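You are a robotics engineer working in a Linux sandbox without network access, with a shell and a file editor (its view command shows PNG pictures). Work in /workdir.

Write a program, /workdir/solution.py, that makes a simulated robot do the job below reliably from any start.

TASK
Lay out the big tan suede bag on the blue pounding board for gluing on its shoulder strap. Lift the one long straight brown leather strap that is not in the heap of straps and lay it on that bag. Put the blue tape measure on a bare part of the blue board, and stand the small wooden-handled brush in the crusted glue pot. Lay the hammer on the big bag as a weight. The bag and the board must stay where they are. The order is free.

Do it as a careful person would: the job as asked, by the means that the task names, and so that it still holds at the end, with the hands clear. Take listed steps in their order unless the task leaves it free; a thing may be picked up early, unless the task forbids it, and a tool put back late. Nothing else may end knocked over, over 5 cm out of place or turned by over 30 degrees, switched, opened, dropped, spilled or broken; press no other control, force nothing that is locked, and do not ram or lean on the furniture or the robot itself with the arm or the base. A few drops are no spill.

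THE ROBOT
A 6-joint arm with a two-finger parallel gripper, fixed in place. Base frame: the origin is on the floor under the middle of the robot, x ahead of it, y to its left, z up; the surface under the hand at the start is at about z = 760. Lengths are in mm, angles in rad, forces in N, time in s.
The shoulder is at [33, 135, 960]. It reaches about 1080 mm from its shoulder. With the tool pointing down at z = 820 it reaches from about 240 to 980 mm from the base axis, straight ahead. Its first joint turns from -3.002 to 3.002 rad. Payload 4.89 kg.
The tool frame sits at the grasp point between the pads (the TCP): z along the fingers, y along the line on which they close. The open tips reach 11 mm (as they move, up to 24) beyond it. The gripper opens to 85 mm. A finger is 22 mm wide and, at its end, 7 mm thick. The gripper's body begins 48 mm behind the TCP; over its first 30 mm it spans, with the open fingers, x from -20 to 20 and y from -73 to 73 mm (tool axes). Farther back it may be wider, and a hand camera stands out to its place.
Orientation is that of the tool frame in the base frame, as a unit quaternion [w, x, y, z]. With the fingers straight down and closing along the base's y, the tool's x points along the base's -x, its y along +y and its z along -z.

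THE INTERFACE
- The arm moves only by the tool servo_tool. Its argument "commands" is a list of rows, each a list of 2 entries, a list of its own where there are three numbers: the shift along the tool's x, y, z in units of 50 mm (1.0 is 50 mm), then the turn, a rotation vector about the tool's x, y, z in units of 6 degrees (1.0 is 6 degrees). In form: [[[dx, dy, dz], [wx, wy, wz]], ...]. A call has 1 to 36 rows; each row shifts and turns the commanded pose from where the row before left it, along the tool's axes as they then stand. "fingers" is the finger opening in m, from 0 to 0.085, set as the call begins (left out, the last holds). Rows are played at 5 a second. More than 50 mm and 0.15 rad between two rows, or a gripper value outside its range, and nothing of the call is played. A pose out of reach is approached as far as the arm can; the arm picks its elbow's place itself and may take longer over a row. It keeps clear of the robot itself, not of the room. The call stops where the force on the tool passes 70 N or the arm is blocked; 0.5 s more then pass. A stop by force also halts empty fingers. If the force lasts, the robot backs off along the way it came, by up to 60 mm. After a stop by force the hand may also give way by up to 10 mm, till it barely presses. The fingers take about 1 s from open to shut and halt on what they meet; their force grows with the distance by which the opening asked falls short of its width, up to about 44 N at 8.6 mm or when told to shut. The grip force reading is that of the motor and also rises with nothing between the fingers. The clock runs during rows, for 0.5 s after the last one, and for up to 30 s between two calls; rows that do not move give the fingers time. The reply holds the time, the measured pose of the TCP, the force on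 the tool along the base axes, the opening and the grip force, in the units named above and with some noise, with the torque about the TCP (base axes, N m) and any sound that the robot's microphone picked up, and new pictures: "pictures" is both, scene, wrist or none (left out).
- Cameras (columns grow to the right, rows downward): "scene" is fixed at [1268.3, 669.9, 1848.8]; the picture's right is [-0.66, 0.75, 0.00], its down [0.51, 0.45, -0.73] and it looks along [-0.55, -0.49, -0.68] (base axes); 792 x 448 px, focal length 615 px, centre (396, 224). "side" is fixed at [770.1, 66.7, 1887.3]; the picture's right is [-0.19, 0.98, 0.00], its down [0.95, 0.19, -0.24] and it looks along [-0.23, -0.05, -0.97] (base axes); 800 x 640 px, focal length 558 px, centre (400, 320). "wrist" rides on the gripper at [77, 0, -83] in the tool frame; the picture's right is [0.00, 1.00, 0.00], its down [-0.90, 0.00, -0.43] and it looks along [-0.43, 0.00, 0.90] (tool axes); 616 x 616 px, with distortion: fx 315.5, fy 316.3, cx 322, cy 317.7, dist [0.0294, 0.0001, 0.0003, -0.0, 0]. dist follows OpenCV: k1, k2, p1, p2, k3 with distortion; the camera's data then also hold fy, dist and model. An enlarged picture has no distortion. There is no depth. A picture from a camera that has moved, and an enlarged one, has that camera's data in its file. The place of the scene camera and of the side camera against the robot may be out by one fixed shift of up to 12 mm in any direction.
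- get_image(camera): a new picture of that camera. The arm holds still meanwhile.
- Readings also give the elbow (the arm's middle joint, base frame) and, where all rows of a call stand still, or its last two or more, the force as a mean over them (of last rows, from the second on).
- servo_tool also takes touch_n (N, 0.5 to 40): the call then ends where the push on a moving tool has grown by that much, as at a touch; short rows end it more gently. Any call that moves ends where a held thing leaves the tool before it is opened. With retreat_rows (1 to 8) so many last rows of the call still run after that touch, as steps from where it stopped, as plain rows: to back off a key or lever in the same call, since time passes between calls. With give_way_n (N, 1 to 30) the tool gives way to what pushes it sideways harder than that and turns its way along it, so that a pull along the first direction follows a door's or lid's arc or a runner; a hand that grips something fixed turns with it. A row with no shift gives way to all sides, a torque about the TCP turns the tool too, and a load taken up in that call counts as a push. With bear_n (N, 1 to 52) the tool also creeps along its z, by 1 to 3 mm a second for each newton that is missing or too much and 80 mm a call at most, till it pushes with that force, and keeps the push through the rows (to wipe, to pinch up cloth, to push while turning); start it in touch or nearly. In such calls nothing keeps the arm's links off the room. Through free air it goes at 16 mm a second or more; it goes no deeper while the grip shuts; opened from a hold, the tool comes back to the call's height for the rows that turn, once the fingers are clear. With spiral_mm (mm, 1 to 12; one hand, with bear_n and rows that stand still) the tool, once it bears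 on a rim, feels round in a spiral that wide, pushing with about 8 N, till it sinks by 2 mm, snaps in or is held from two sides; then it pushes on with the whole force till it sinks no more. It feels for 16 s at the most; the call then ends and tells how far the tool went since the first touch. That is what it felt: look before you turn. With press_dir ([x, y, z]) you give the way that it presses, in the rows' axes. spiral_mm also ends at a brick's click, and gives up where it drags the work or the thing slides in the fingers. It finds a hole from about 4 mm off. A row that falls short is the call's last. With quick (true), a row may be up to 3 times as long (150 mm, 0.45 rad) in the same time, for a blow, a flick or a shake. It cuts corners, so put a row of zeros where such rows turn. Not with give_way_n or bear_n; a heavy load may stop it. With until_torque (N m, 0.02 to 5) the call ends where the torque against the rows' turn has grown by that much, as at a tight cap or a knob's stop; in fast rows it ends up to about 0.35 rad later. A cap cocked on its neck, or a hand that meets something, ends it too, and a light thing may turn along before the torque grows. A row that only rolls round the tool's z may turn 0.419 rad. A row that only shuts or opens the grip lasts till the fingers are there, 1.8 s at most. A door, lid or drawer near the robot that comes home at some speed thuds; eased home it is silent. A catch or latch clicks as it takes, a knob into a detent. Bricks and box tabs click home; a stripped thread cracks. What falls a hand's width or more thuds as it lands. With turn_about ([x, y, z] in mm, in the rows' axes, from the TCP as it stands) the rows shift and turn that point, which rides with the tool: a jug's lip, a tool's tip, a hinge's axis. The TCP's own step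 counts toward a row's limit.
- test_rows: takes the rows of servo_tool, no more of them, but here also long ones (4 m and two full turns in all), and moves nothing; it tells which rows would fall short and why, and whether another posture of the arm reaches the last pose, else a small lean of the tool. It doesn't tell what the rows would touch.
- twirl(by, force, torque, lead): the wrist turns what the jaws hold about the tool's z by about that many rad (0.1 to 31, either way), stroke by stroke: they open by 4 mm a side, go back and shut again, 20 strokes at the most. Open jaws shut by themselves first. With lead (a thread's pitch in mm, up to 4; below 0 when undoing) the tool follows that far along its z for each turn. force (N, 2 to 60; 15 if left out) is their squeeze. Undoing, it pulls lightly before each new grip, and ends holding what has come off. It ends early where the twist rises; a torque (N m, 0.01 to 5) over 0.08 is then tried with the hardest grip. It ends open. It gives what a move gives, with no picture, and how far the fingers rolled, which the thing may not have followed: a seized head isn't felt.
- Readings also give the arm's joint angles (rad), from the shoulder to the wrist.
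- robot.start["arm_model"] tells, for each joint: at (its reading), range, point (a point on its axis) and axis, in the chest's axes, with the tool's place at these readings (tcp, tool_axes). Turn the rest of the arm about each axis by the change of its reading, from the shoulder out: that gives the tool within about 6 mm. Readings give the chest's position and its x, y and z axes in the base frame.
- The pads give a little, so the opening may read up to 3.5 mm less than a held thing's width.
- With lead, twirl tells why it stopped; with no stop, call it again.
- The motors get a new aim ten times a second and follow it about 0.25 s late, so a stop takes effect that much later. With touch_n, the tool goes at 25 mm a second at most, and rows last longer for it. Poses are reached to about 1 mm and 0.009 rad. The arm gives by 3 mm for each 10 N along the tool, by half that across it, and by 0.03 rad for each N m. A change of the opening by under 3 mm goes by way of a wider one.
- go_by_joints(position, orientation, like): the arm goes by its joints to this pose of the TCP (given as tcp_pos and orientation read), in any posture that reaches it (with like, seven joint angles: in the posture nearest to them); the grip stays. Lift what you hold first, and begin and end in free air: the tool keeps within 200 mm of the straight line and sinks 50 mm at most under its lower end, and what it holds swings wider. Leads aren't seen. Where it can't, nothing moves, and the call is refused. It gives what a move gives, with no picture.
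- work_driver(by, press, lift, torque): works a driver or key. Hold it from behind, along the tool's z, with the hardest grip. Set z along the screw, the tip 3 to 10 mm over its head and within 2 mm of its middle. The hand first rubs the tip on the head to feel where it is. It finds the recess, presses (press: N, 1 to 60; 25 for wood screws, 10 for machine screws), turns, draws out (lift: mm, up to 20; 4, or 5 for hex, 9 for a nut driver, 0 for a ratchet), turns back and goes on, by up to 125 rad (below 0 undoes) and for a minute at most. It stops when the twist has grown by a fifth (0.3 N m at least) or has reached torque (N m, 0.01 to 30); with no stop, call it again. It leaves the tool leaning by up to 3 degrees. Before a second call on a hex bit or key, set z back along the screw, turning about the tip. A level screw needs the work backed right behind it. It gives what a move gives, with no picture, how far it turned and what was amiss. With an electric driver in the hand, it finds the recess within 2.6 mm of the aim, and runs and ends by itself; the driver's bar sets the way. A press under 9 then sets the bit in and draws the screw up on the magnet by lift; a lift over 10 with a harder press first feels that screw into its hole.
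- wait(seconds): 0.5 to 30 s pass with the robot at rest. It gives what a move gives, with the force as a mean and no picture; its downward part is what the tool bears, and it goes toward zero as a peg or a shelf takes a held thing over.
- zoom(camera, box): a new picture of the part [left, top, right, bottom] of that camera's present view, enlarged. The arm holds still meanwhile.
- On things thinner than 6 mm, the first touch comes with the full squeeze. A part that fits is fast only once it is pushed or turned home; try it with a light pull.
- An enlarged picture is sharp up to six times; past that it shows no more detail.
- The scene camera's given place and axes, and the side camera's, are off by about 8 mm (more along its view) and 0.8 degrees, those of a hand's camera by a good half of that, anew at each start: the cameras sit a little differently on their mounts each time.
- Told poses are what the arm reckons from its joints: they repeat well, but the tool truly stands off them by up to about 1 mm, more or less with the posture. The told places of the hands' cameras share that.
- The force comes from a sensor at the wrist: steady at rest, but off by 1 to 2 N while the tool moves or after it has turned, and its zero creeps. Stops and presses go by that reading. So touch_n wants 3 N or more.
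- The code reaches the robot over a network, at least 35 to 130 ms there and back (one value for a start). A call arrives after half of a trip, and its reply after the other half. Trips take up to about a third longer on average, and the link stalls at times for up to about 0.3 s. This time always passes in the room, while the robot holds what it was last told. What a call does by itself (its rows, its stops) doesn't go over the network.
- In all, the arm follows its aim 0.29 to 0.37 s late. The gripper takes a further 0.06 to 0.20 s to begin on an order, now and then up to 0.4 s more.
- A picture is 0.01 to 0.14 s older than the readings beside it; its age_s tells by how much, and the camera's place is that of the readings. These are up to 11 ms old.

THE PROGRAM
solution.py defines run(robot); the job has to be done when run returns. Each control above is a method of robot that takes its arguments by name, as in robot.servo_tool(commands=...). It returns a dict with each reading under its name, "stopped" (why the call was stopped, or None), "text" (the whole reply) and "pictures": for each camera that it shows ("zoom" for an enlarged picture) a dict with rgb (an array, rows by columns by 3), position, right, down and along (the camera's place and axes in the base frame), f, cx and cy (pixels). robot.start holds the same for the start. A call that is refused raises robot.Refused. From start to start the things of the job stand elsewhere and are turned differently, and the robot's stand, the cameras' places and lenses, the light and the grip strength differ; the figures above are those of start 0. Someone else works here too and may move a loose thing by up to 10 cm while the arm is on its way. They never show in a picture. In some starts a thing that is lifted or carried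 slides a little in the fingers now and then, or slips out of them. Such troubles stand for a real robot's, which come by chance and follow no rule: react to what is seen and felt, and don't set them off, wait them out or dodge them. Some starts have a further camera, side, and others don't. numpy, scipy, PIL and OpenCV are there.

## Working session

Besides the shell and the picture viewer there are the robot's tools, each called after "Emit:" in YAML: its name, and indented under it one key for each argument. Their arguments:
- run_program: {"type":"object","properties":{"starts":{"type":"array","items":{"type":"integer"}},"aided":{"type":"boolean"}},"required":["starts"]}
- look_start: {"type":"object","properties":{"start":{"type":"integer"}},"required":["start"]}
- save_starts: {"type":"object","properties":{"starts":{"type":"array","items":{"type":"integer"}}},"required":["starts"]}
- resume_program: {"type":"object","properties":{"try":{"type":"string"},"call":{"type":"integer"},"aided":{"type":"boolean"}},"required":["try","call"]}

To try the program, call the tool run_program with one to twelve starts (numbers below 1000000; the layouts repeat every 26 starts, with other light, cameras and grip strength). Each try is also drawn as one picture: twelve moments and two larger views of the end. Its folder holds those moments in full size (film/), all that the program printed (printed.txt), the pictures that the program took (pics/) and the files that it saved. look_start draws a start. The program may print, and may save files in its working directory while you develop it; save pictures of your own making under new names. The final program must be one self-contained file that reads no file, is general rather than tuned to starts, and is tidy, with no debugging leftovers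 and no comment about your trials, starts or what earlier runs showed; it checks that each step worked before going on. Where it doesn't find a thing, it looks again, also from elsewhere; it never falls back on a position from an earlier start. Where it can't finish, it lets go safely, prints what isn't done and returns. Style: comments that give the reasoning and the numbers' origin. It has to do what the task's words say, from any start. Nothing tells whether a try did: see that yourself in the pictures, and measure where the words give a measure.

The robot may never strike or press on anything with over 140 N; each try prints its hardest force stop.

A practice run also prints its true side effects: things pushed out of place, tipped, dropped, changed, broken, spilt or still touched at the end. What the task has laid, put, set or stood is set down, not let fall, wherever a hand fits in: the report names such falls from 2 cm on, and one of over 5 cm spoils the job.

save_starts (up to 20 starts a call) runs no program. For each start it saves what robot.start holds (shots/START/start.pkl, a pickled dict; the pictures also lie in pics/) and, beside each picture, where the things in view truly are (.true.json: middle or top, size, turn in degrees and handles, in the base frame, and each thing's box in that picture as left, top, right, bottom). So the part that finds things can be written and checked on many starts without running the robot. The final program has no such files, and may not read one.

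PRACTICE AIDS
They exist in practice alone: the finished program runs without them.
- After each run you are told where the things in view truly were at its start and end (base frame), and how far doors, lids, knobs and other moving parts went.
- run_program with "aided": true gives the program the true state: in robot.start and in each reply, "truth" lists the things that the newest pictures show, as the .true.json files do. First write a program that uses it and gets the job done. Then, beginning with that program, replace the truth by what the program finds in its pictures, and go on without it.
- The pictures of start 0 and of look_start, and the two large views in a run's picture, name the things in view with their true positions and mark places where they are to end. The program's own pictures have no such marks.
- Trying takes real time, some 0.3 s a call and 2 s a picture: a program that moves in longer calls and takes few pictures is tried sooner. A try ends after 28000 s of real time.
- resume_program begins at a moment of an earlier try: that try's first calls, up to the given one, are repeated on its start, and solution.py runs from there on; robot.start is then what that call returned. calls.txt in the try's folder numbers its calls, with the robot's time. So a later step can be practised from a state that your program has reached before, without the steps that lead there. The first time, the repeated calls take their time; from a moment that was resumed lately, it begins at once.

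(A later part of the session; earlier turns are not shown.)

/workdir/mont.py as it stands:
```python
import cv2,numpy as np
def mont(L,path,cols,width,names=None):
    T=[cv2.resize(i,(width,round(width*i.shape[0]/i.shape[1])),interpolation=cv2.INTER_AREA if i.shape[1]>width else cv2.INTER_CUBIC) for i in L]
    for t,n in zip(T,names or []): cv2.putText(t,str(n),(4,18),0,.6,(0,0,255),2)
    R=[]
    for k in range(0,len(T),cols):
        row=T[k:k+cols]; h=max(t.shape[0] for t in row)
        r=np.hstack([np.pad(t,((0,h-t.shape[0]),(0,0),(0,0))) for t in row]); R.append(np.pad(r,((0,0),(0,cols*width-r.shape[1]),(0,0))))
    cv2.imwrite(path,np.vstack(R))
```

Emit:
run_program:
  starts: [209,210,211,212,216,218,219,221,222,223,224,225]

```text
start 209: the program ran to its end; ended at 360 s after 208 calls; force stops 0; side effects: none; picture: runs/026_start209/film.png
truly, at the start (base frame, mm): long shoulder strap middle [400.0, -51.0, 761.0], its own corners [[379.0, 269.0, 761.0], [395.0, -371.0, 761.0], [421.0, -370.0, 761.0], [405.0, 269.0, 761.0]], 100% lying open; suede shoulder bag middle [754.0, 312.0, 788.0]; tape measure middle [294.0, 113.0, 793.0], turned 58.0 degrees; pounding board top [825.0, 235.0, 770.0], turned -87.0 degrees; glue brush middle [527.0, -167.0, 763.0], turned 124.0 degrees; crusted glue pot middle [476.0, -441.0, 801.0], turned 34.0 degrees; cobbler's hammer middle [685.0, -308.0, 774.0], turned -90.0 degrees
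truly, at the end (base frame, mm): long shoulder strap middle [795.0, 323.0, 793.0], its own corners [[1042.0, 523.0, 781.0], [537.0, 143.0, 839.0], [551.0, 122.0, 832.0], [1057.0, 502.0, 778.0]], 100% lying open; suede shoulder bag middle [749.0, 316.0, 786.0]; tape measure middle [657.0, 25.0, 803.0], turned 0.0 degrees; pounding board top [825.0, 235.0, 770.0], turned -87.0 degrees; glue brush middle [504.0, -407.0, 868.0], turned -127.0 degrees; crusted glue pot middle [483.0, -434.0, 801.0], turned 34.0 degrees; cobbler's hammer middle [847.0, 153.0, 793.0], turned -54.0 degrees
All done.

start 210: the program ran to its end; ended at 336 s after 208 calls; force stops 0; side effects: none; picture: runs/026_start210/film.png
truly, at the start (base frame, mm): long shoulder strap middle [400.0, -51.0, 761.0], its own corners [[379.0, 269.0, 761.0], [395.0, -371.0, 761.0], [421.0, -370.0, 761.0], [405.0, 269.0, 761.0]], 100% lying open; suede shoulder bag middle [754.0, 312.0, 788.0]; tape measure middle [500.0, 30.0, 793.0], turned -90.0 degrees; pounding board top [825.0, 235.0, 770.0], turned -87.0 degrees; glue brush middle [510.0, -113.0, 763.0], turned -90.0 degrees; crusted glue pot middle [550.0, -300.0, 801.0], turned -90.0 degrees; cobbler's hammer middle [685.0, -308.0, 774.0], turned -90.0 degrees
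truly, at the end (base frame, mm): long shoulder strap middle [806.0, 315.0, 792.0], its own corners [[1060.0, 507.0, 780.0], [545.0, 140.0, 836.0], [558.0, 119.0, 830.0], [1074.0, 485.0, 776.0]], 100% lying open; suede shoulder bag middle [754.0, 312.0, 786.0]; tape measure middle [661.0, 23.0, 803.0], turned 177.0 degrees; pounding board top [825.0, 235.0, 770.0], turned -87.0 degrees; glue brush middle [566.0, -262.0, 868.0], turned -112.0 degrees; crusted glue pot middle [553.0, -294.0, 801.0], turned -90.0 degrees; cobbler's hammer middle [844.0, 148.0, 793.0], turned -55.0 degrees; leather offcut middle [829.0, -281.0, 761.0], its own corners [[868.0, -245.0, 761.0], [779.0, -298.0, 761.0], [790.0, -317.0, 761.0], [879.0, -264.0, 761.0]], 100% lying open; small suede bag with D-rings middle [913.0, -493.0, 803.0]
All done.

start 211: the program ran to its end; ended at 349 s after 208 calls; force stops 0; side effects: none; picture: runs/026_start211/film.png
truly, at the start (base frame, mm): long shoulder strap middle [400.0, -51.0, 761.0], its own corners [[379.0, 269.0, 761.0], [395.0, -371.0, 761.0], [421.0, -370.0, 761.0], [405.0, 269.0, 761.0]], 100% lying open; suede shoulder bag middle [754.0, 312.0, 788.0]; tape measure middle [516.0, -143.0, 793.0], turned 91.0 degrees; pounding board top [825.0, 235.0, 770.0], turned -87.0 degrees; glue brush middle [310.0, -195.0, 763.0], turned -101.0 degrees; crusted glue pot middle [405.0, -466.0, 801.0], turned 100.0 degrees; cobbler's hammer middle [685.0, -308.0, 774.0], turned -90.0 degrees
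truly, at the end (base frame, mm): long shoulder strap middle [802.0, 313.0, 792.0], its own corners [[1055.0, 505.0, 781.0], [541.0, 137.0, 835.0], [555.0, 116.0, 829.0], [1070.0, 483.0, 778.0]], 100% lying open; suede shoulder bag middle [754.0, 312.0, 786.0]; tape measure middle [658.0, 23.0, 803.0], turned 179.0 degrees; pounding board top [825.0, 235.0, 770.0], turned -87.0 degrees; glue brush middle [435.0, -434.0, 868.0], turned -133.0 degrees; crusted glue pot middle [415.0, -457.0, 801.0], turned 101.0 degrees; cobbler's hammer middle [844.0, 148.0, 793.0], turned -56.0 degrees
All done.

start 212: the program ran to its end; ended at 352 s after 209 calls; force stops 0; side effects: none; picture: runs/026_start212/film.png
truly, at the start (base frame, mm): long shoulder strap middle [400.0, -151.0, 761.0], its own corners [[379.0, 169.0, 761.0], [395.0, -471.0, 761.0], [421.0, -470.0, 761.0], [405.0, 169.0, 761.0]], 100% lying open; suede shoulder bag middle [754.0, 212.0, 788.0]; tape measure middle [520.0, -255.0, 793.0], turned -141.0 degrees; pounding board top [825.0, 135.0, 770.0], turned -87.0 degrees; glue brush middle [354.0, -182.0, 763.0], turned 90.0 degrees; crusted glue pot middle [488.0, -628.0, 801.0], turned -78.0 degrees; cobbler's hammer middle [685.0, -408.0, 774.0], turned -90.0 degrees; blue pounding board middle [825.0, 135.0, 765.0], turned -87.0 degrees; front D-ring middle [819.0, 253.0, 786.0], turned 74.0 degrees
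truly, at the end (base frame, mm): long shoulder strap middle [802.0, 214.0, 795.0], its own corners [[1055.0, 406.0, 781.0], [539.0, 40.0, 836.0], [553.0, 19.0, 831.0], [1069.0, 385.0, 778.0]], 100% lying open; suede shoulder bag middle [754.0, 212.0, 787.0]; tape measure middle [659.0, -71.0, 803.0], turned 178.0 degrees; pounding board top [825.0, 135.0, 770.0], turned -87.0 degrees; glue brush middle [527.0, -606.0, 868.0], turned -151.0 degrees; crusted glue pot middle [498.0, -623.0, 801.0], turned -77.0 degrees; cobbler's hammer middle [877.0, 11.0, 796.0], turned -56.0 degrees
All done.

start 216: the program ran to its end; ended at 347 s after 208 calls; force stops 0; side effects: none; picture: runs/026_start216/film.png
truly, at the start (base frame, mm): long shoulder strap middle [350.0, 49.0, 761.0], its own corners [[329.0, 369.0, 761.0], [345.0, -271.0, 761.0], [371.0, -270.0, 761.0], [355.0, 369.0, 761.0]], 100% lying open; suede shoulder bag middle [704.0, 412.0, 788.0]; tape measure middle [460.0, 27.0, 793.0], turned 112.0 degrees; pounding board top [775.0, 335.0, 770.0], turned -87.0 degrees; glue brush middle [466.0, -76.0, 763.0], turned 27.0 degrees; crusted glue pot middle [500.0, -200.0, 801.0], turned -90.0 degrees; cobbler's hammer middle [635.0, -208.0, 774.0], turned -90.0 degrees
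truly, at the end (base frame, mm): long shoulder strap middle [752.0, 420.0, 793.0], its own corners [[1001.0, 617.0, 780.0], [490.0, 247.0, 839.0], [503.0, 226.0, 833.0], [1016.0, 596.0, 779.0]], 100% lying open; suede shoulder bag middle [704.0, 413.0, 786.0]; tape measure middle [607.0, 127.0, 803.0], turned 179.0 degrees; pounding board top [775.0, 335.0, 770.0], turned -87.0 degrees; glue brush middle [512.0, -159.0, 868.0], turned -104.0 degrees; crusted glue pot middle [504.0, -192.0, 801.0], turned -90.0 degrees; cobbler's hammer middle [798.0, 250.0, 793.0], turned -56.0 degrees; leather offcut middle [779.0, -181.0, 761.0], its own corners [[818.0, -145.0, 761.0], [729.0, -198.0, 761.0], [740.0, -217.0, 761.0], [829.0, -163.0, 761.0]], 100% lying open; small suede bag with D-rings middle [864.0, -393.0, 803.0]
All done.

start 218: the program ran to its end; ended at 344 s after 208 calls; force stops 0; side effects: none; picture: runs/026_start218/film.png
truly, at the start (base frame, mm): long shoulder strap middle [400.0, 48.0, 761.0], its own corners [[379.0, 367.0, 761.0], [396.0, -273.0, 761.0], [422.0, -272.0, 761.0], [405.0, 368.0, 761.0]], 100% lying open; suede shoulder bag middle [754.0, 412.0, 788.0]; tape measure middle [448.0, 84.0, 793.0], turned -102.0 degrees; pounding board top [825.0, 335.0, 770.0], turned -87.0 degrees; glue brush middle [533.0, -15.0, 763.0], turned 163.0 degrees; crusted glue pot middle [478.0, -309.0, 801.0], turned 51.0 degrees; cobbler's hammer middle [685.0, -208.0, 774.0], turned -90.0 degrees
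truly, at the end (base frame, mm): long shoulder strap middle [803.0, 415.0, 792.0], its own corners [[1049.0, 615.0, 780.0], [545.0, 234.0, 834.0], [560.0, 213.0, 828.0], [1065.0, 594.0, 779.0]], 100% lying open; suede shoulder bag middle [754.0, 412.0, 786.0]; tape measure middle [662.0, 127.0, 803.0], turned 179.0 degrees; pounding board top [825.0, 335.0, 770.0], turned -87.0 degrees; glue brush middle [496.0, -271.0, 868.0], turned -116.0 degrees; crusted glue pot middle [482.0, -302.0, 801.0], turned 51.0 degrees; cobbler's hammer middle [846.0, 250.0, 793.0], turned -57.0 degrees
All done.

start 219: the program ran to its end; ended at 362 s after 208 calls; force stops 0; side effects: none; picture: runs/026_start219/film.png
truly, at the start (base frame, mm): long shoulder strap middle [400.0, -51.0, 761.0], its own corners [[379.0, 269.0, 761.0], [395.0, -371.0, 761.0], [421.0, -370.0, 761.0], [405.0, 269.0, 761.0]], 100% lying open; suede shoulder bag middle [754.0, 312.0, 788.0]; tape measure middle [311.0, -69.0, 793.0], turned -23.0 degrees; pounding board top [825.0, 235.0, 770.0], turned -87.0 degrees; glue brush middle [503.0, -164.0, 763.0], turned 93.0 degrees; crusted glue pot middle [500.0, -507.0, 801.0], turned -177.0 degrees; cobbler's hammer middle [685.0, -308.0, 774.0], turned -90.0 degrees; front D-ring middle [819.0, 353.0, 786.0], turned 74.0 degrees; blue pounding board middle [825.0, 235.0, 765.0], turned -87.0 degrees
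truly, at the end (base frame, mm): long shoulder strap middle [802.0, 314.0, 792.0], its own corners [[1051.0, 511.0, 781.0], [543.0, 135.0, 835.0], [557.0, 115.0, 828.0], [1067.0, 490.0, 779.0]], 100% lying open; suede shoulder bag middle [754.0, 313.0, 786.0]; tape measure middle [654.0, 26.0, 803.0], turned -1.0 degrees; pounding board top [825.0, 235.0, 770.0], turned -87.0 degrees; glue brush middle [531.0, -477.0, 868.0], turned -134.0 degrees; crusted glue pot middle [507.0, -501.0, 801.0], turned -175.0 degrees; cobbler's hammer middle [846.0, 149.0, 793.0], turned -56.0 degrees
All done.

start 221: the program ran to its end; ended at 345 s after 210 calls; force stops 0; side effects: none; picture: runs/026_start221/film.png
truly, at the start (base frame, mm): long shoulder strap middle [401.0, -51.0, 762.0], its own corners [[379.0, 269.0, 761.0], [398.0, -371.0, 761.0], [424.0, -370.0, 761.0], [405.0, 269.0, 761.0]], 100% lying open; suede shoulder bag middle [754.0, 312.0, 788.0]; tape measure middle [342.0, -70.0, 793.0], turned -179.0 degrees; pounding board top [825.0, 235.0, 770.0], turned -87.0 degrees; glue brush middle [478.0, -153.0, 763.0], turned 42.0 degrees; crusted glue pot middle [489.0, -473.0, 801.0], turned 160.0 degrees; cobbler's hammer middle [685.0, -308.0, 774.0], turned -90.0 degrees
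truly, at the end (base frame, mm): long shoulder strap middle [797.0, 320.0, 792.0], its own corners [[1048.0, 515.0, 780.0], [539.0, 140.0, 837.0], [553.0, 119.0, 830.0], [1062.0, 494.0, 775.0]], 100% lying open; suede shoulder bag middle [749.0, 316.0, 786.0]; tape measure middle [661.0, 25.0, 803.0], turned 179.0 degrees; pounding board top [825.0, 235.0, 770.0], turned -87.0 degrees; glue brush middle [516.0, -441.0, 868.0], turned -131.0 degrees; crusted glue pot middle [494.0, -467.0, 801.0], turned 162.0 degrees; cobbler's hammer middle [844.0, 155.0, 793.0], turned -54.0 degrees
All done.

start 222: the program ran to its end; ended at 373 s after 230 calls; force stops 0; side effects: none; picture: runs/026_start222/film.png
truly, at the start (base frame, mm): long shoulder strap middle [248.0, 318.0, 761.0], its own corners [[7.0, 529.0, 761.0], [470.0, 87.0, 761.0], [488.0, 106.0, 761.0], [25.0, 548.0, 761.0]], 100% lying open; suede shoulder bag middle [242.0, 825.0, 788.0]; tape measure middle [111.0, 539.0, 793.0], turned -90.0 degrees; pounding board top [346.0, 820.0, 770.0], turned -42.0 degrees; glue brush middle [519.0, 189.0, 763.0], turned 42.0 degrees; crusted glue pot middle [656.0, 72.0, 801.0], turned 141.0 degrees; cobbler's hammer middle [632.0, 338.0, 774.0], turned -45.0 degrees
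truly, at the end (base frame, mm): long shoulder strap middle [278.0, 846.0, 792.0], its own corners [[311.0, 1163.0, 786.0], [229.0, 534.0, 825.0], [254.0, 531.0, 819.0], [336.0, 1159.0, 782.0]], 100% lying open; suede shoulder bag middle [241.0, 825.0, 786.0]; tape measure middle [373.0, 552.0, 803.0], turned -136.0 degrees; pounding board top [346.0, 820.0, 770.0], turned -42.0 degrees; glue brush middle [642.0, 114.0, 868.0], turned -72.0 degrees; crusted glue pot middle [652.0, 81.0, 801.0], turned 141.0 degrees; cobbler's hammer middle [422.0, 775.0, 793.0], turned -12.0 degrees
hammer: it slipped out of the fingers
All done.

start 223: the program ran to its end; ended at 404 s after 244 calls; force stops 0; side effects: none; picture: runs/026_start223/film.png
truly, at the start (base frame, mm): long shoulder strap middle [400.0, -51.0, 761.0], its own corners [[379.0, 269.0, 761.0], [395.0, -371.0, 761.0], [421.0, -370.0, 761.0], [405.0, 269.0, 761.0]], 100% lying open; suede shoulder bag middle [754.0, 312.0, 788.0]; tape measure middle [459.0, 233.0, 793.0], turned -160.0 degrees; pounding board top [825.0, 235.0, 770.0], turned -87.0 degrees; glue brush middle [302.0, -139.0, 763.0], turned 117.0 degrees; crusted glue pot middle [550.0, -300.0, 801.0], turned -90.0 degrees; cobbler's hammer middle [685.0, -308.0, 774.0], turned -90.0 degrees; front D-ring middle [819.0, 353.0, 786.0], turned 74.0 degrees
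truly, at the end (base frame, mm): long shoulder strap middle [803.0, 315.0, 792.0], its own corners [[1054.0, 510.0, 780.0], [544.0, 136.0, 834.0], [559.0, 115.0, 828.0], [1069.0, 489.0, 778.0]], 100% lying open; suede shoulder bag middle [754.0, 312.0, 786.0]; tape measure middle [661.0, 26.0, 803.0], turned 180.0 degrees; pounding board top [825.0, 235.0, 770.0], turned -87.0 degrees; glue brush middle [564.0, -258.0, 868.0], turned -111.0 degrees; crusted glue pot middle [553.0, -288.0, 801.0], turned -92.0 degrees; cobbler's hammer middle [847.0, 148.0, 793.0], turned -57.0 degrees; leather offcut middle [829.0, -281.0, 761.0], its own corners [[868.0, -245.0, 761.0], [779.0, -298.0, 761.0], [790.0, -317.0, 761.0], [879.0, -264.0, 761.0]], 100% lying open
hammer: it slipped out of the fingers
tape: it slipped out of the fingers
All done.

start 224: the program ran to its end; ended at 376 s after 225 calls; force stops 0; side effects: none; picture: runs/026_start224/film.png
truly, at the start (base frame, mm): long shoulder strap middle [350.0, -101.0, 761.0], its own corners [[329.0, 219.0, 761.0], [345.0, -421.0, 761.0], [371.0, -420.0, 761.0], [355.0, 219.0, 761.0]], 100% lying open; suede shoulder bag middle [704.0, 262.0, 788.0]; tape measure middle [450.0, -20.0, 793.0], turned -90.0 degrees; pounding board top [775.0, 185.0, 770.0], turned -87.0 degrees; glue brush middle [460.0, -163.0, 763.0], turned -90.0 degrees; crusted glue pot middle [500.0, -350.0, 801.0], turned -90.0 degrees; cobbler's hammer middle [635.0, -358.0, 774.0], turned -90.0 degrees
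truly, at the end (base frame, mm): long shoulder strap middle [751.0, 264.0, 792.0], its own corners [[1003.0, 457.0, 781.0], [489.0, 91.0, 837.0], [502.0, 70.0, 830.0], [1018.0, 436.0, 778.0]], 100% lying open; suede shoulder bag middle [704.0, 263.0, 786.0]; tape measure middle [608.0, -26.0, 803.0], turned -1.0 degrees; pounding board top [775.0, 185.0, 770.0], turned -87.0 degrees; glue brush middle [521.0, -312.0, 868.0], turned -118.0 degrees; crusted glue pot middle [506.0, -342.0, 801.0], turned -89.0 degrees; cobbler's hammer middle [795.0, 97.0, 793.0], turned -55.0 degrees; leather offcut middle [779.0, -331.0, 761.0], its own corners [[818.0, -295.0, 761.0], [729.0, -348.0, 761.0], [740.0, -367.0, 761.0], [829.0, -313.0, 761.0]], 100% lying open
tape: it slipped out of the fingers
All done.

start 225: the program ran to its end; ended at 339 s after 208 calls; force stops 0; side effects: none; picture: runs/026_start225/film.png
truly, at the start (base frame, mm): long shoulder strap middle [400.0, -1.0, 761.0], its own corners [[379.0, 319.0, 761.0], [395.0, -321.0, 761.0], [421.0, -320.0, 761.0], [405.0, 319.0, 761.0]], 100% lying open; suede shoulder bag middle [754.0, 362.0, 788.0]; tape measure middle [500.0, 80.0, 793.0], turned -90.0 degrees; pounding board top [825.0, 285.0, 770.0], turned -87.0 degrees; glue brush middle [510.0, -63.0, 763.0], turned -90.0 degrees; crusted glue pot middle [550.0, -250.0, 801.0], turned -90.0 degrees; cobbler's hammer middle [685.0, -258.0, 774.0], turned -90.0 degrees
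truly, at the end (base frame, mm): long shoulder strap middle [801.0, 372.0, 792.0], its own corners [[1046.0, 575.0, 779.0], [547.0, 187.0, 836.0], [561.0, 167.0, 829.0], [1062.0, 554.0, 777.0]], 100% lying open; suede shoulder bag middle [749.0, 366.0, 786.0]; tape measure middle [663.0, 77.0, 803.0], turned 179.0 degrees; pounding board top [825.0, 285.0, 770.0], turned -87.0 degrees; glue brush middle [562.0, -214.0, 868.0], turned 72.0 degrees; crusted glue pot middle [555.0, -240.0, 801.0], turned -91.0 degrees; cobbler's hammer middle [845.0, 206.0, 793.0], turned -55.0 degrees; leather offcut middle [829.0, -231.0, 761.0], its own corners [[868.0, -195.0, 761.0], [779.0, -248.0, 761.0], [790.0, -267.0, 761.0], [879.0, -213.0, 761.0]], 100% lying open; small suede bag with D-rings middle [914.0, -443.0, 803.0]
All done.
```

```bash
cd /workdir && cp solution.py fallback_026.py && ls runs/026_start212 runs/026_start212/film | head -40
```

```text
runs/026_start212:
calls.txt
film
film.png
pics
printed.txt
solution.py

runs/026_start212/film:
00_0s.png
01_19s.png
02_44s.png
03_63s.png
04_81s.png
05_105s.png
06_132s.png
07_172s.png
08_204s.png
09_243s.png
10_302s.png
11_352s.png
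```

View /workdir/runs/026_start212/film.png

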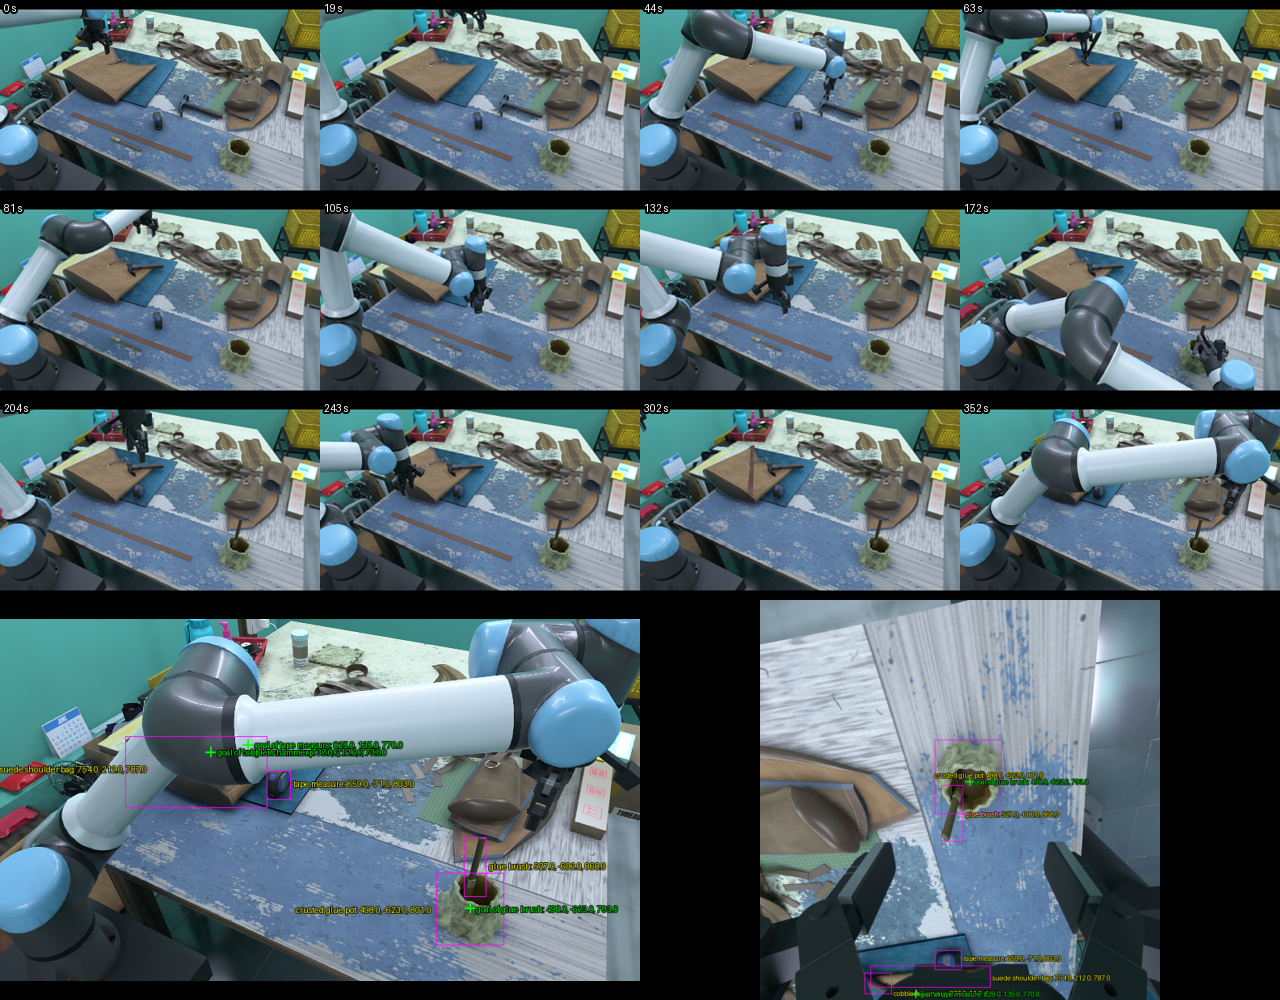

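```bash
cd /workdir && sed -n 28,62p runs/026_start212/calls.txt | cut -c1-220; ls runs/026_start212/pics | grep png | tr '\n' ' '; cat rv2.py
```

```text
28 38.4 s servo_tool
29 39.5 s servo_tool
30 39.5 s get_image
31 41.9 s servo_tool
32 43.2 s servo_tool
33 44.3 s servo_tool
34 44.4 s get_image
35 45.5 s servo_tool
36 50.8 s servo_tool
37 52.8 s servo_tool
38 53.8 s servo_tool
39 54.7 s servo_tool
40 56.6 s servo_tool
41 58.5 s servo_tool
42 62.9 s servo_tool
43 64.0 s servo_tool
44 68.2 s servo_tool
45 73.9 s servo_tool
46 76.3 s servo_tool
47 78.2 s servo_tool
48 80.5 s servo_tool
49 81.7 s servo_tool
50 81.7 s get_image
51 85.7 s servo_tool
52 86.8 s servo_tool
53 86.9 s get_image
54 89.6 s servo_tool
55 90.9 s servo_tool
56 92.0 s servo_tool
57 92.1 s get_image
58 93.1 s servo_tool
59 98.9 s servo_tool
60 100.1 s servo_tool
61 101.0 s servo_tool
62 102.9 s servo_tool
000_scene.png 000_side.png 000_wrist.png 003_wrist.png 007_wrist.png 010_wrist.png 014_wrist.png 017_wrist.png 021_wrist.png 024_wrist.png 028_wrist.png 032_wrist.png 036_wrist.png 041_wrist.png 063_wrist.png 067_wrist.png 072_wrist.png 089_wrist.png 093_wrist.png 096_wrist.png 102_wrist.png 114_wrist.png 129_wrist.png 132_wrist.png 136_wrist.png 139_wrist.png 143_wrist.png 146_wrist.png 149_wrist.png 152_wrist.png 156_wrist.png 159_wrist.png 162_wrist.png 166_wrist.png 169_wrist.png 172_wrist.png 177_wrist.png 204_wrist.png 207_wrist.png 210_wrist.png 213_wrist.png 216_wrist.png 220_wrist.png 223_wrist.png 226_wrist.png 229_wrist.png 233_wrist.png 236_wrist.png 239_wrist.png 242_wrist.png 245_wrist.png import pickle,cv2,numpy as np,glob,sys
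from mont import mont
def load2(run):
    D=pickle.load(open(glob.glob(f'runs/{run}')[0]+'/rec2.pkl','rb'))
    for r in D['rec']: r['cam']['rgb']=cv2.imdecode(r['cam'].pop('png'),1)[:,:,::-1].copy()
    return D
if __name__=='__main__':
    L=[];N=[]
    for a in sys.argv[3:]:
        run,idx=a.split(':'); rec=load2('*'+run if '_' not in run else run)['rec']
        for i in idx.split(','): L.append(rec[int(i)]['cam']['rgb'][:,:,::-1].copy()); N.append(f"{run[-3:]}:{i} {rec[int(i)]['tag'][-18:]}")
    mont(L,'v/a.png',int(sys.argv[1]),int(sys.argv[2]),N)
```

```bash
cd /workdir && cat mont.py && cat > pv.py <<'E'
# pv.py cols width RUN:nnn,nnn  -> montage of a run's wrist pictures
import sys,glob,cv2
from mont import mont
L=[];N=[]
for a in sys.argv[3:]:
    run,idx=a.split(':'); d=sorted(glob.glob(f'runs/*{run}'))[-1]
    fs=sorted(glob.glob(d+'/pics/*_wrist.png'))
    for i in idx.split(','):
        L.append(cv2.imread(fs[int(i)])); N.append(f'{run[-3:]}:{i}')
mont(L,'v/a.png',int(sys.argv[1]),int(sys.argv[2]),N)
E
python pv.py 3 500 start212:12,-5,-4,-6 start211:12,-5
```

```text
import cv2,numpy as np
def mont(L,path,cols,width,names=None):
    T=[cv2.resize(i,(width,round(width*i.shape[0]/i.shape[1])),interpolation=cv2.INTER_AREA if i.shape[1]>width else cv2.INTER_CUBIC) for i in L]
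    for t,n in zip(T,names or []): cv2.putText(t,str(n),(4,18),0,.6,(0,0,255),2)
    R=[]
    for k in range(0,len(T),cols):
        row=T[k:k+cols]; h=max(t.shape[0] for t in row)
        r=np.hstack([np.pad(t,((0,h-t.shape[0]),(0,0),(0,0))) for t in row]); R.append(np.pad(r,((0,0),(0,cols*width-r.shape[1]),(0,0))))
    cv2.imwrite(path,np.vstack(R))
```

View /workdir/v/a.png

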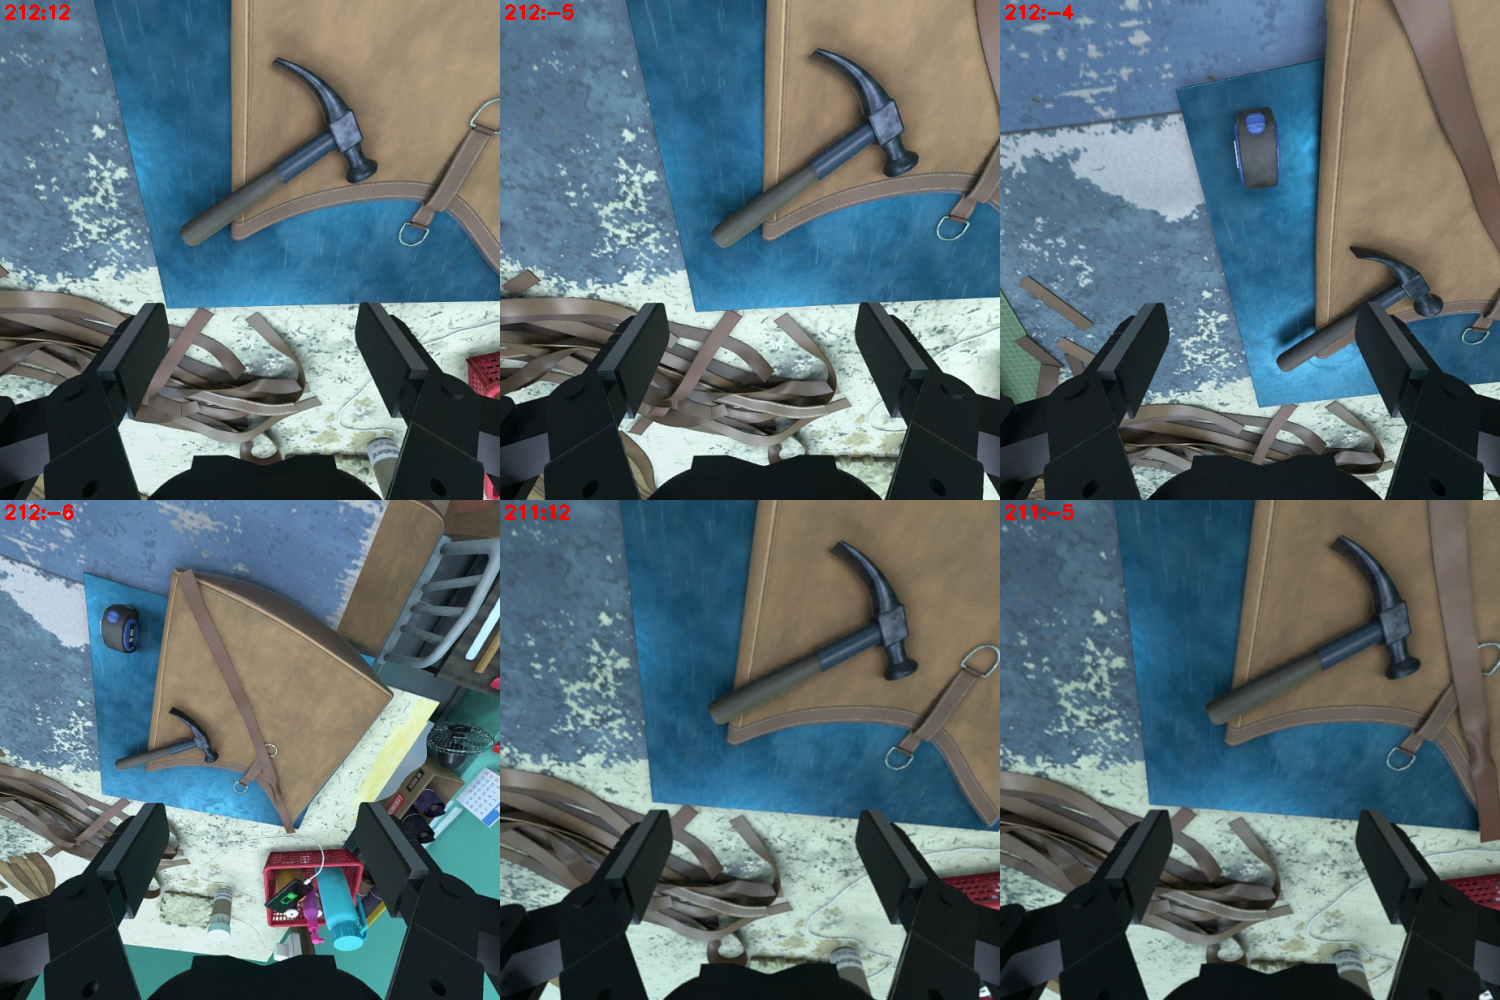

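```bash
cd /workdir && cat probe.py dev/p_free.py sh.py ed.py dev/hook.py; ls runs | tail -40 | tr '\n' ' '; python rv2.py 3 520 025_start178:14,15,16,17
```

```text
# probe.py RUN bodyfile : solution = sources + state of RUN + body
import sys,glob,pickle,numpy as np
D=pickle.load(open(glob.glob(f'runs/{sys.argv[1]}')[0]+'/rec2.pkl','rb'))
s='\n\n\n'.join(open(f).read() for f in sorted(glob.glob('src/*.py')))
s+=f"\nMOUNT=np.array({D['mount'].tolist()}); SUEDE=np.array({np.array(D['suede'],float).tolist()}); BAGPOSE=np.array({np.array(D['bag'],float).tolist()})\n"
s+='''
SHOTS=[]
def shot(robot,point,half=330,tag=''):
    c=robot.start['pictures'].get('scene') or robot.get_image(camera='scene')['pictures']['scene']
    d=np.array(point[:3])+ORIGIN-c['position']; z=d@c['along']; u=c['cx']+c['f']*(d@c['right'])/z; v=c['cy']+c['f']*(d@c['down'])/z; h=half*c['f']/z
    im=robot.zoom(camera='scene',box=[int(max(0,u-h)),int(max(0,v-h)),int(min(791,u+h)),int(min(447,v+h))])['pictures']['zoom']['rgb']
    cv2.imwrite(f'shot{len(SHOTS):02d}.png',im[:,:,::-1]); SHOTS.append(tag)
def setup(robot):
    job=Job(robot); job.arm.lens.mount=MOUNT; job.arm.lens.suede=SUEDE
    class L: bag=BAGPOSE
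    job.layout=L; return job
'''+open(sys.argv[2]).read()
compile(s,'s','exec'); open('solution.py','w').write(s)
def run(robot):
    job=setup(robot); arm=job.arm; arm.taken_from=np.append(arm.place,arm.yaw); k=[0]
    def pic(tag):
        r=robot.get_image(camera='wrist'); T={t['name']:t for t in r['truth']}; s=T.get('long shoulder strap',{})
        print(tag,arm.place.round(),s.get('centre'),s.get('top_z'),s.get('lies_open'))
        cv2.imwrite(f'shot{k[0]:02d}.png',r['pictures']['wrist']['rgb'][100:560,100:540,::-1]); k[0]+=1
    here=lambda:np.append(arm.place,arm.yaw)
    pic('start')
    arm.to_height(arm.place[2]+4,step=4); arm.move(shifted(here(),-60),step=10); pic('drawn')
    arm.move(shifted(here(),0,-40),step=10); pic('sideways')
    arm.to_height(70,step=20); pic('70')
    arm.to_height(120,step=20); pic('120')
import sys,glob,cv2
from mont import mont
F=sorted(glob.glob(f'runs/{sys.argv[1]}/shot*.png'))
mont([cv2.imread(f) for f in F],'v/a.png',int(sys.argv[2]),int(sys.argv[3]),[f[-6:-4] for f in F])
def sub(f,a,b):
    s=open(f).read(); assert s.count(a)==1,(f,a,s.count(a)); open(f,'w').write(s.replace(a,b))
def between(f,a,b,new):
    s=open(f).read(); i=s.index(a); j=s.index(b,i); open(f,'w').write(s[:i]+new+s[j:])
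A,B,C,D='src/a_head.py','src/b_see.py','src/c_arm.py','src/d_job.py'


# ======================= development hook (never in the final file)
import pickle, json, builtins, time, os
_log = open('log.txt', 'w', buffering=1)
def note(*a): builtins.print(*a, file=_log)
def print(*a): builtins.print(*a); note('PRINT', *a)
TRUTH, REC, STATE = {}, [], dict(step='', n=0)
NAMES = dict(hammer="cobbler's hammer", tape='tape measure', brush='glue brush', pot='crusted glue pot', strap='long shoulder strap', bag='suede shoulder bag')
def _short(t): return (np.round(np.array(t['centre']) - ORIGIN).tolist(), t.get('yaw'), t.get('tilt'), t.get('lies_open'))
class Proxy:
    def __init__(s, robot):
        s.r = robot; s.start = robot.start; s.Refused = robot.Refused; s.take(robot.start); s.done = set(); s.held = 0
    def take(s, r):
        for t in r.get('truth') or []: TRUTH[t['name']] = t
        return r
    def servo_tool(s, **k):
        STATE['n'] += 1; arm = STATE.get('arm')
        if arm is not None and arm.taken_from is not None and len(k['commands']) > 3 and 'touch_n' not in k:
            s.held += 1
            plan = INJECT.get(STATE['step'])
            if plan and STATE['step'] not in s.done and s.held == plan[0]:
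                s.done.add(STATE['step']); n = max(1, int(len(k['commands']) * plan[1]))
                note('INJECT slip', STATE['step'])
                if n > 3: s.r.servo_tool(commands=k['commands'][:n - 3])
                s.r.servo_tool(commands=k['commands'][max(0, n - 3):n], fingers=min(0.085, (arm.opening + 25) / 1000))
                r = s.r.servo_tool(commands=[[[0, 0, 0], [0, 0, 0]]] * 4, fingers=0.0); r['stopped'] = 'the held thing left the tool'
                return r
        elif arm is not None and arm.taken_from is None: s.held = 0
        r = s.take(s.r.servo_tool(**k))
        note(f"  {STATE['n']} rows{len(k['commands'])}", np.round(np.array(r['tcp_pos']) - ORIGIN, 1), 'F', r['ft_force'], 'Tq', r['torque'], 'w', r['gripper_width'], 't', r['clock'],
             {a: b for a, b in k.items() if a != 'commands'} or '', (r['stopped'] or '')[:90])
        return r
    def get_image(s, **k):
        STATE['n'] += 1; r = s.take(s.r.get_image(**k)); a = STATE['arm']
        c = dict(r['pictures']['wrist']); c.pop('rgb')
        c['png'] = cv2.imencode('.jpg', r['pictures']['wrist']['rgb'][:, :, ::-1], [cv2.IMWRITE_JPEG_QUALITY, 98, cv2.IMWRITE_JPEG_SAMPLING_FACTOR, cv2.IMWRITE_JPEG_SAMPLING_FACTOR_444])[1]
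        import inspect
        tag = '/'.join(f.function for f in inspect.stack()[2:7][::-1] if f.function not in ('see_to', 'run', 'inner', '_run', 'look_down_on', '<module>'))
        REC.append(dict(tag=tag, n=STATE['n'], cam=c, p=a.place + ORIGIN, R=a.axes, w=a.opening, T=json.loads(json.dumps(TRUTH))))
        note('  pic', len(REC) - 1, tag, *([_short(TRUTH[NAMES[STATE['step']]])] if NAMES.get(STATE['step']) in TRUTH else []))
        return r
def _wrap(cls, name, show):
    f = getattr(cls, name)
    def inner(self, *a, **k):
        if name in ('hammer', 'tape', 'brush', 'strap'): STATE['step'] = name; note('STEP', name)
        t = time.process_time(); out = f(self, *a, **k); show(self, a, out, time.process_time() - t); return out
    inner.__name__ = name; setattr(cls, name, inner)
def _rel(pose, t):
    y = rad(t['yaw']); d = pose[:2] - (np.array(t['centre']) - ORIGIN)[:2]
    return np.round([d @ ahead(y), d @ ahead(y + math.pi / 2), math.degrees(wrap(pose[3] - y))], 1)
_MODELS = {id(v): k for k, v in list(globals().items()) if isinstance(v, Model)}
def _search(self, a, out, t):
    n = _MODELS[id(self)]; tn = NAMES.get(n.lower().split('_')[0])
    if len(a) > 3 and out[1] is not None:
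        note(f'   fit {n} r{a[3]} {out[0]:.2f}', np.round(out[1][:3], 1), round(math.degrees(out[1][3])), 'err', _rel(out[1], TRUTH[tn]) if 'yaw' in TRUTH.get(tn, {}) else '')
_wrap(Model, 'search', _search)
for _n in ('hammer', 'tape', 'brush', 'strap'): _wrap(Job, _n, lambda s, a, out, t: note('RESULT', out, f'cpu {t:.1f}'))
_wrap(Job, 'brush_grip', lambda s, a, out, t: note('   brush_grip', out[0], out[1] and np.round(out[1])))
_wrap(Job, 'bare_spot', lambda s, a, out, t: note('   bare_spot', out, s.layout.look_up(s.layout.in_bare, out)))
_ho = brush_in
def brush_in(*a):
    s = _ho(*a); note('   brush_in', round(float(s[0]), 2), 'tilt', round(math.degrees(math.asin(s[2][2]))), 'truth', TRUTH.get('glue brush', {}).get('tilt')); return s
_ts = trace_strap
def trace_strap(*a):
    l = _ts(*a); note('   trace', len(a[0]), 'views', round(lengths(l)[-1]), np.round(l[0][:2]), np.round(l[-1][:2])); return l
_init = Arm.__init__
def _arm(self, robot): _init(self, robot); STATE['arm'] = self
Arm.__init__ = _arm
_jinit = Job.__init__
def _job(self, robot): _jinit(self, robot); STATE['job'] = self
Job.__init__ = _job
_run = run
def run(robot):
    global INJECT
    INJECT = plan_injection(robot)
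    try: _run(Proxy(robot))
    finally:
        a = STATE['arm']; j = STATE['job']
        pickle.dump(dict(rec=REC, mount=a.lens.mount, suede=a.lens.suede, bag=j.layout and j.layout.bag), open('rec2.pkl', 'wb'))
020_start141 020_start142 020_start143 020_start144 020_start145 020_start146 020_start147 020_start148 020_start149 020_start150 020_start151 021_start148 022_start148 023_start152 023_start154 023_start155 023_start161 023_start162 023_start165 024_start154 025_start156 025_start163 025_start168 025_start174 025_start178 025_start180 025_start187 025_start188 026_start209 026_start210 026_start211 026_start212 026_start216 026_start218 026_start219 026_start221 026_start222 026_start223 026_start224 026_start225 
```

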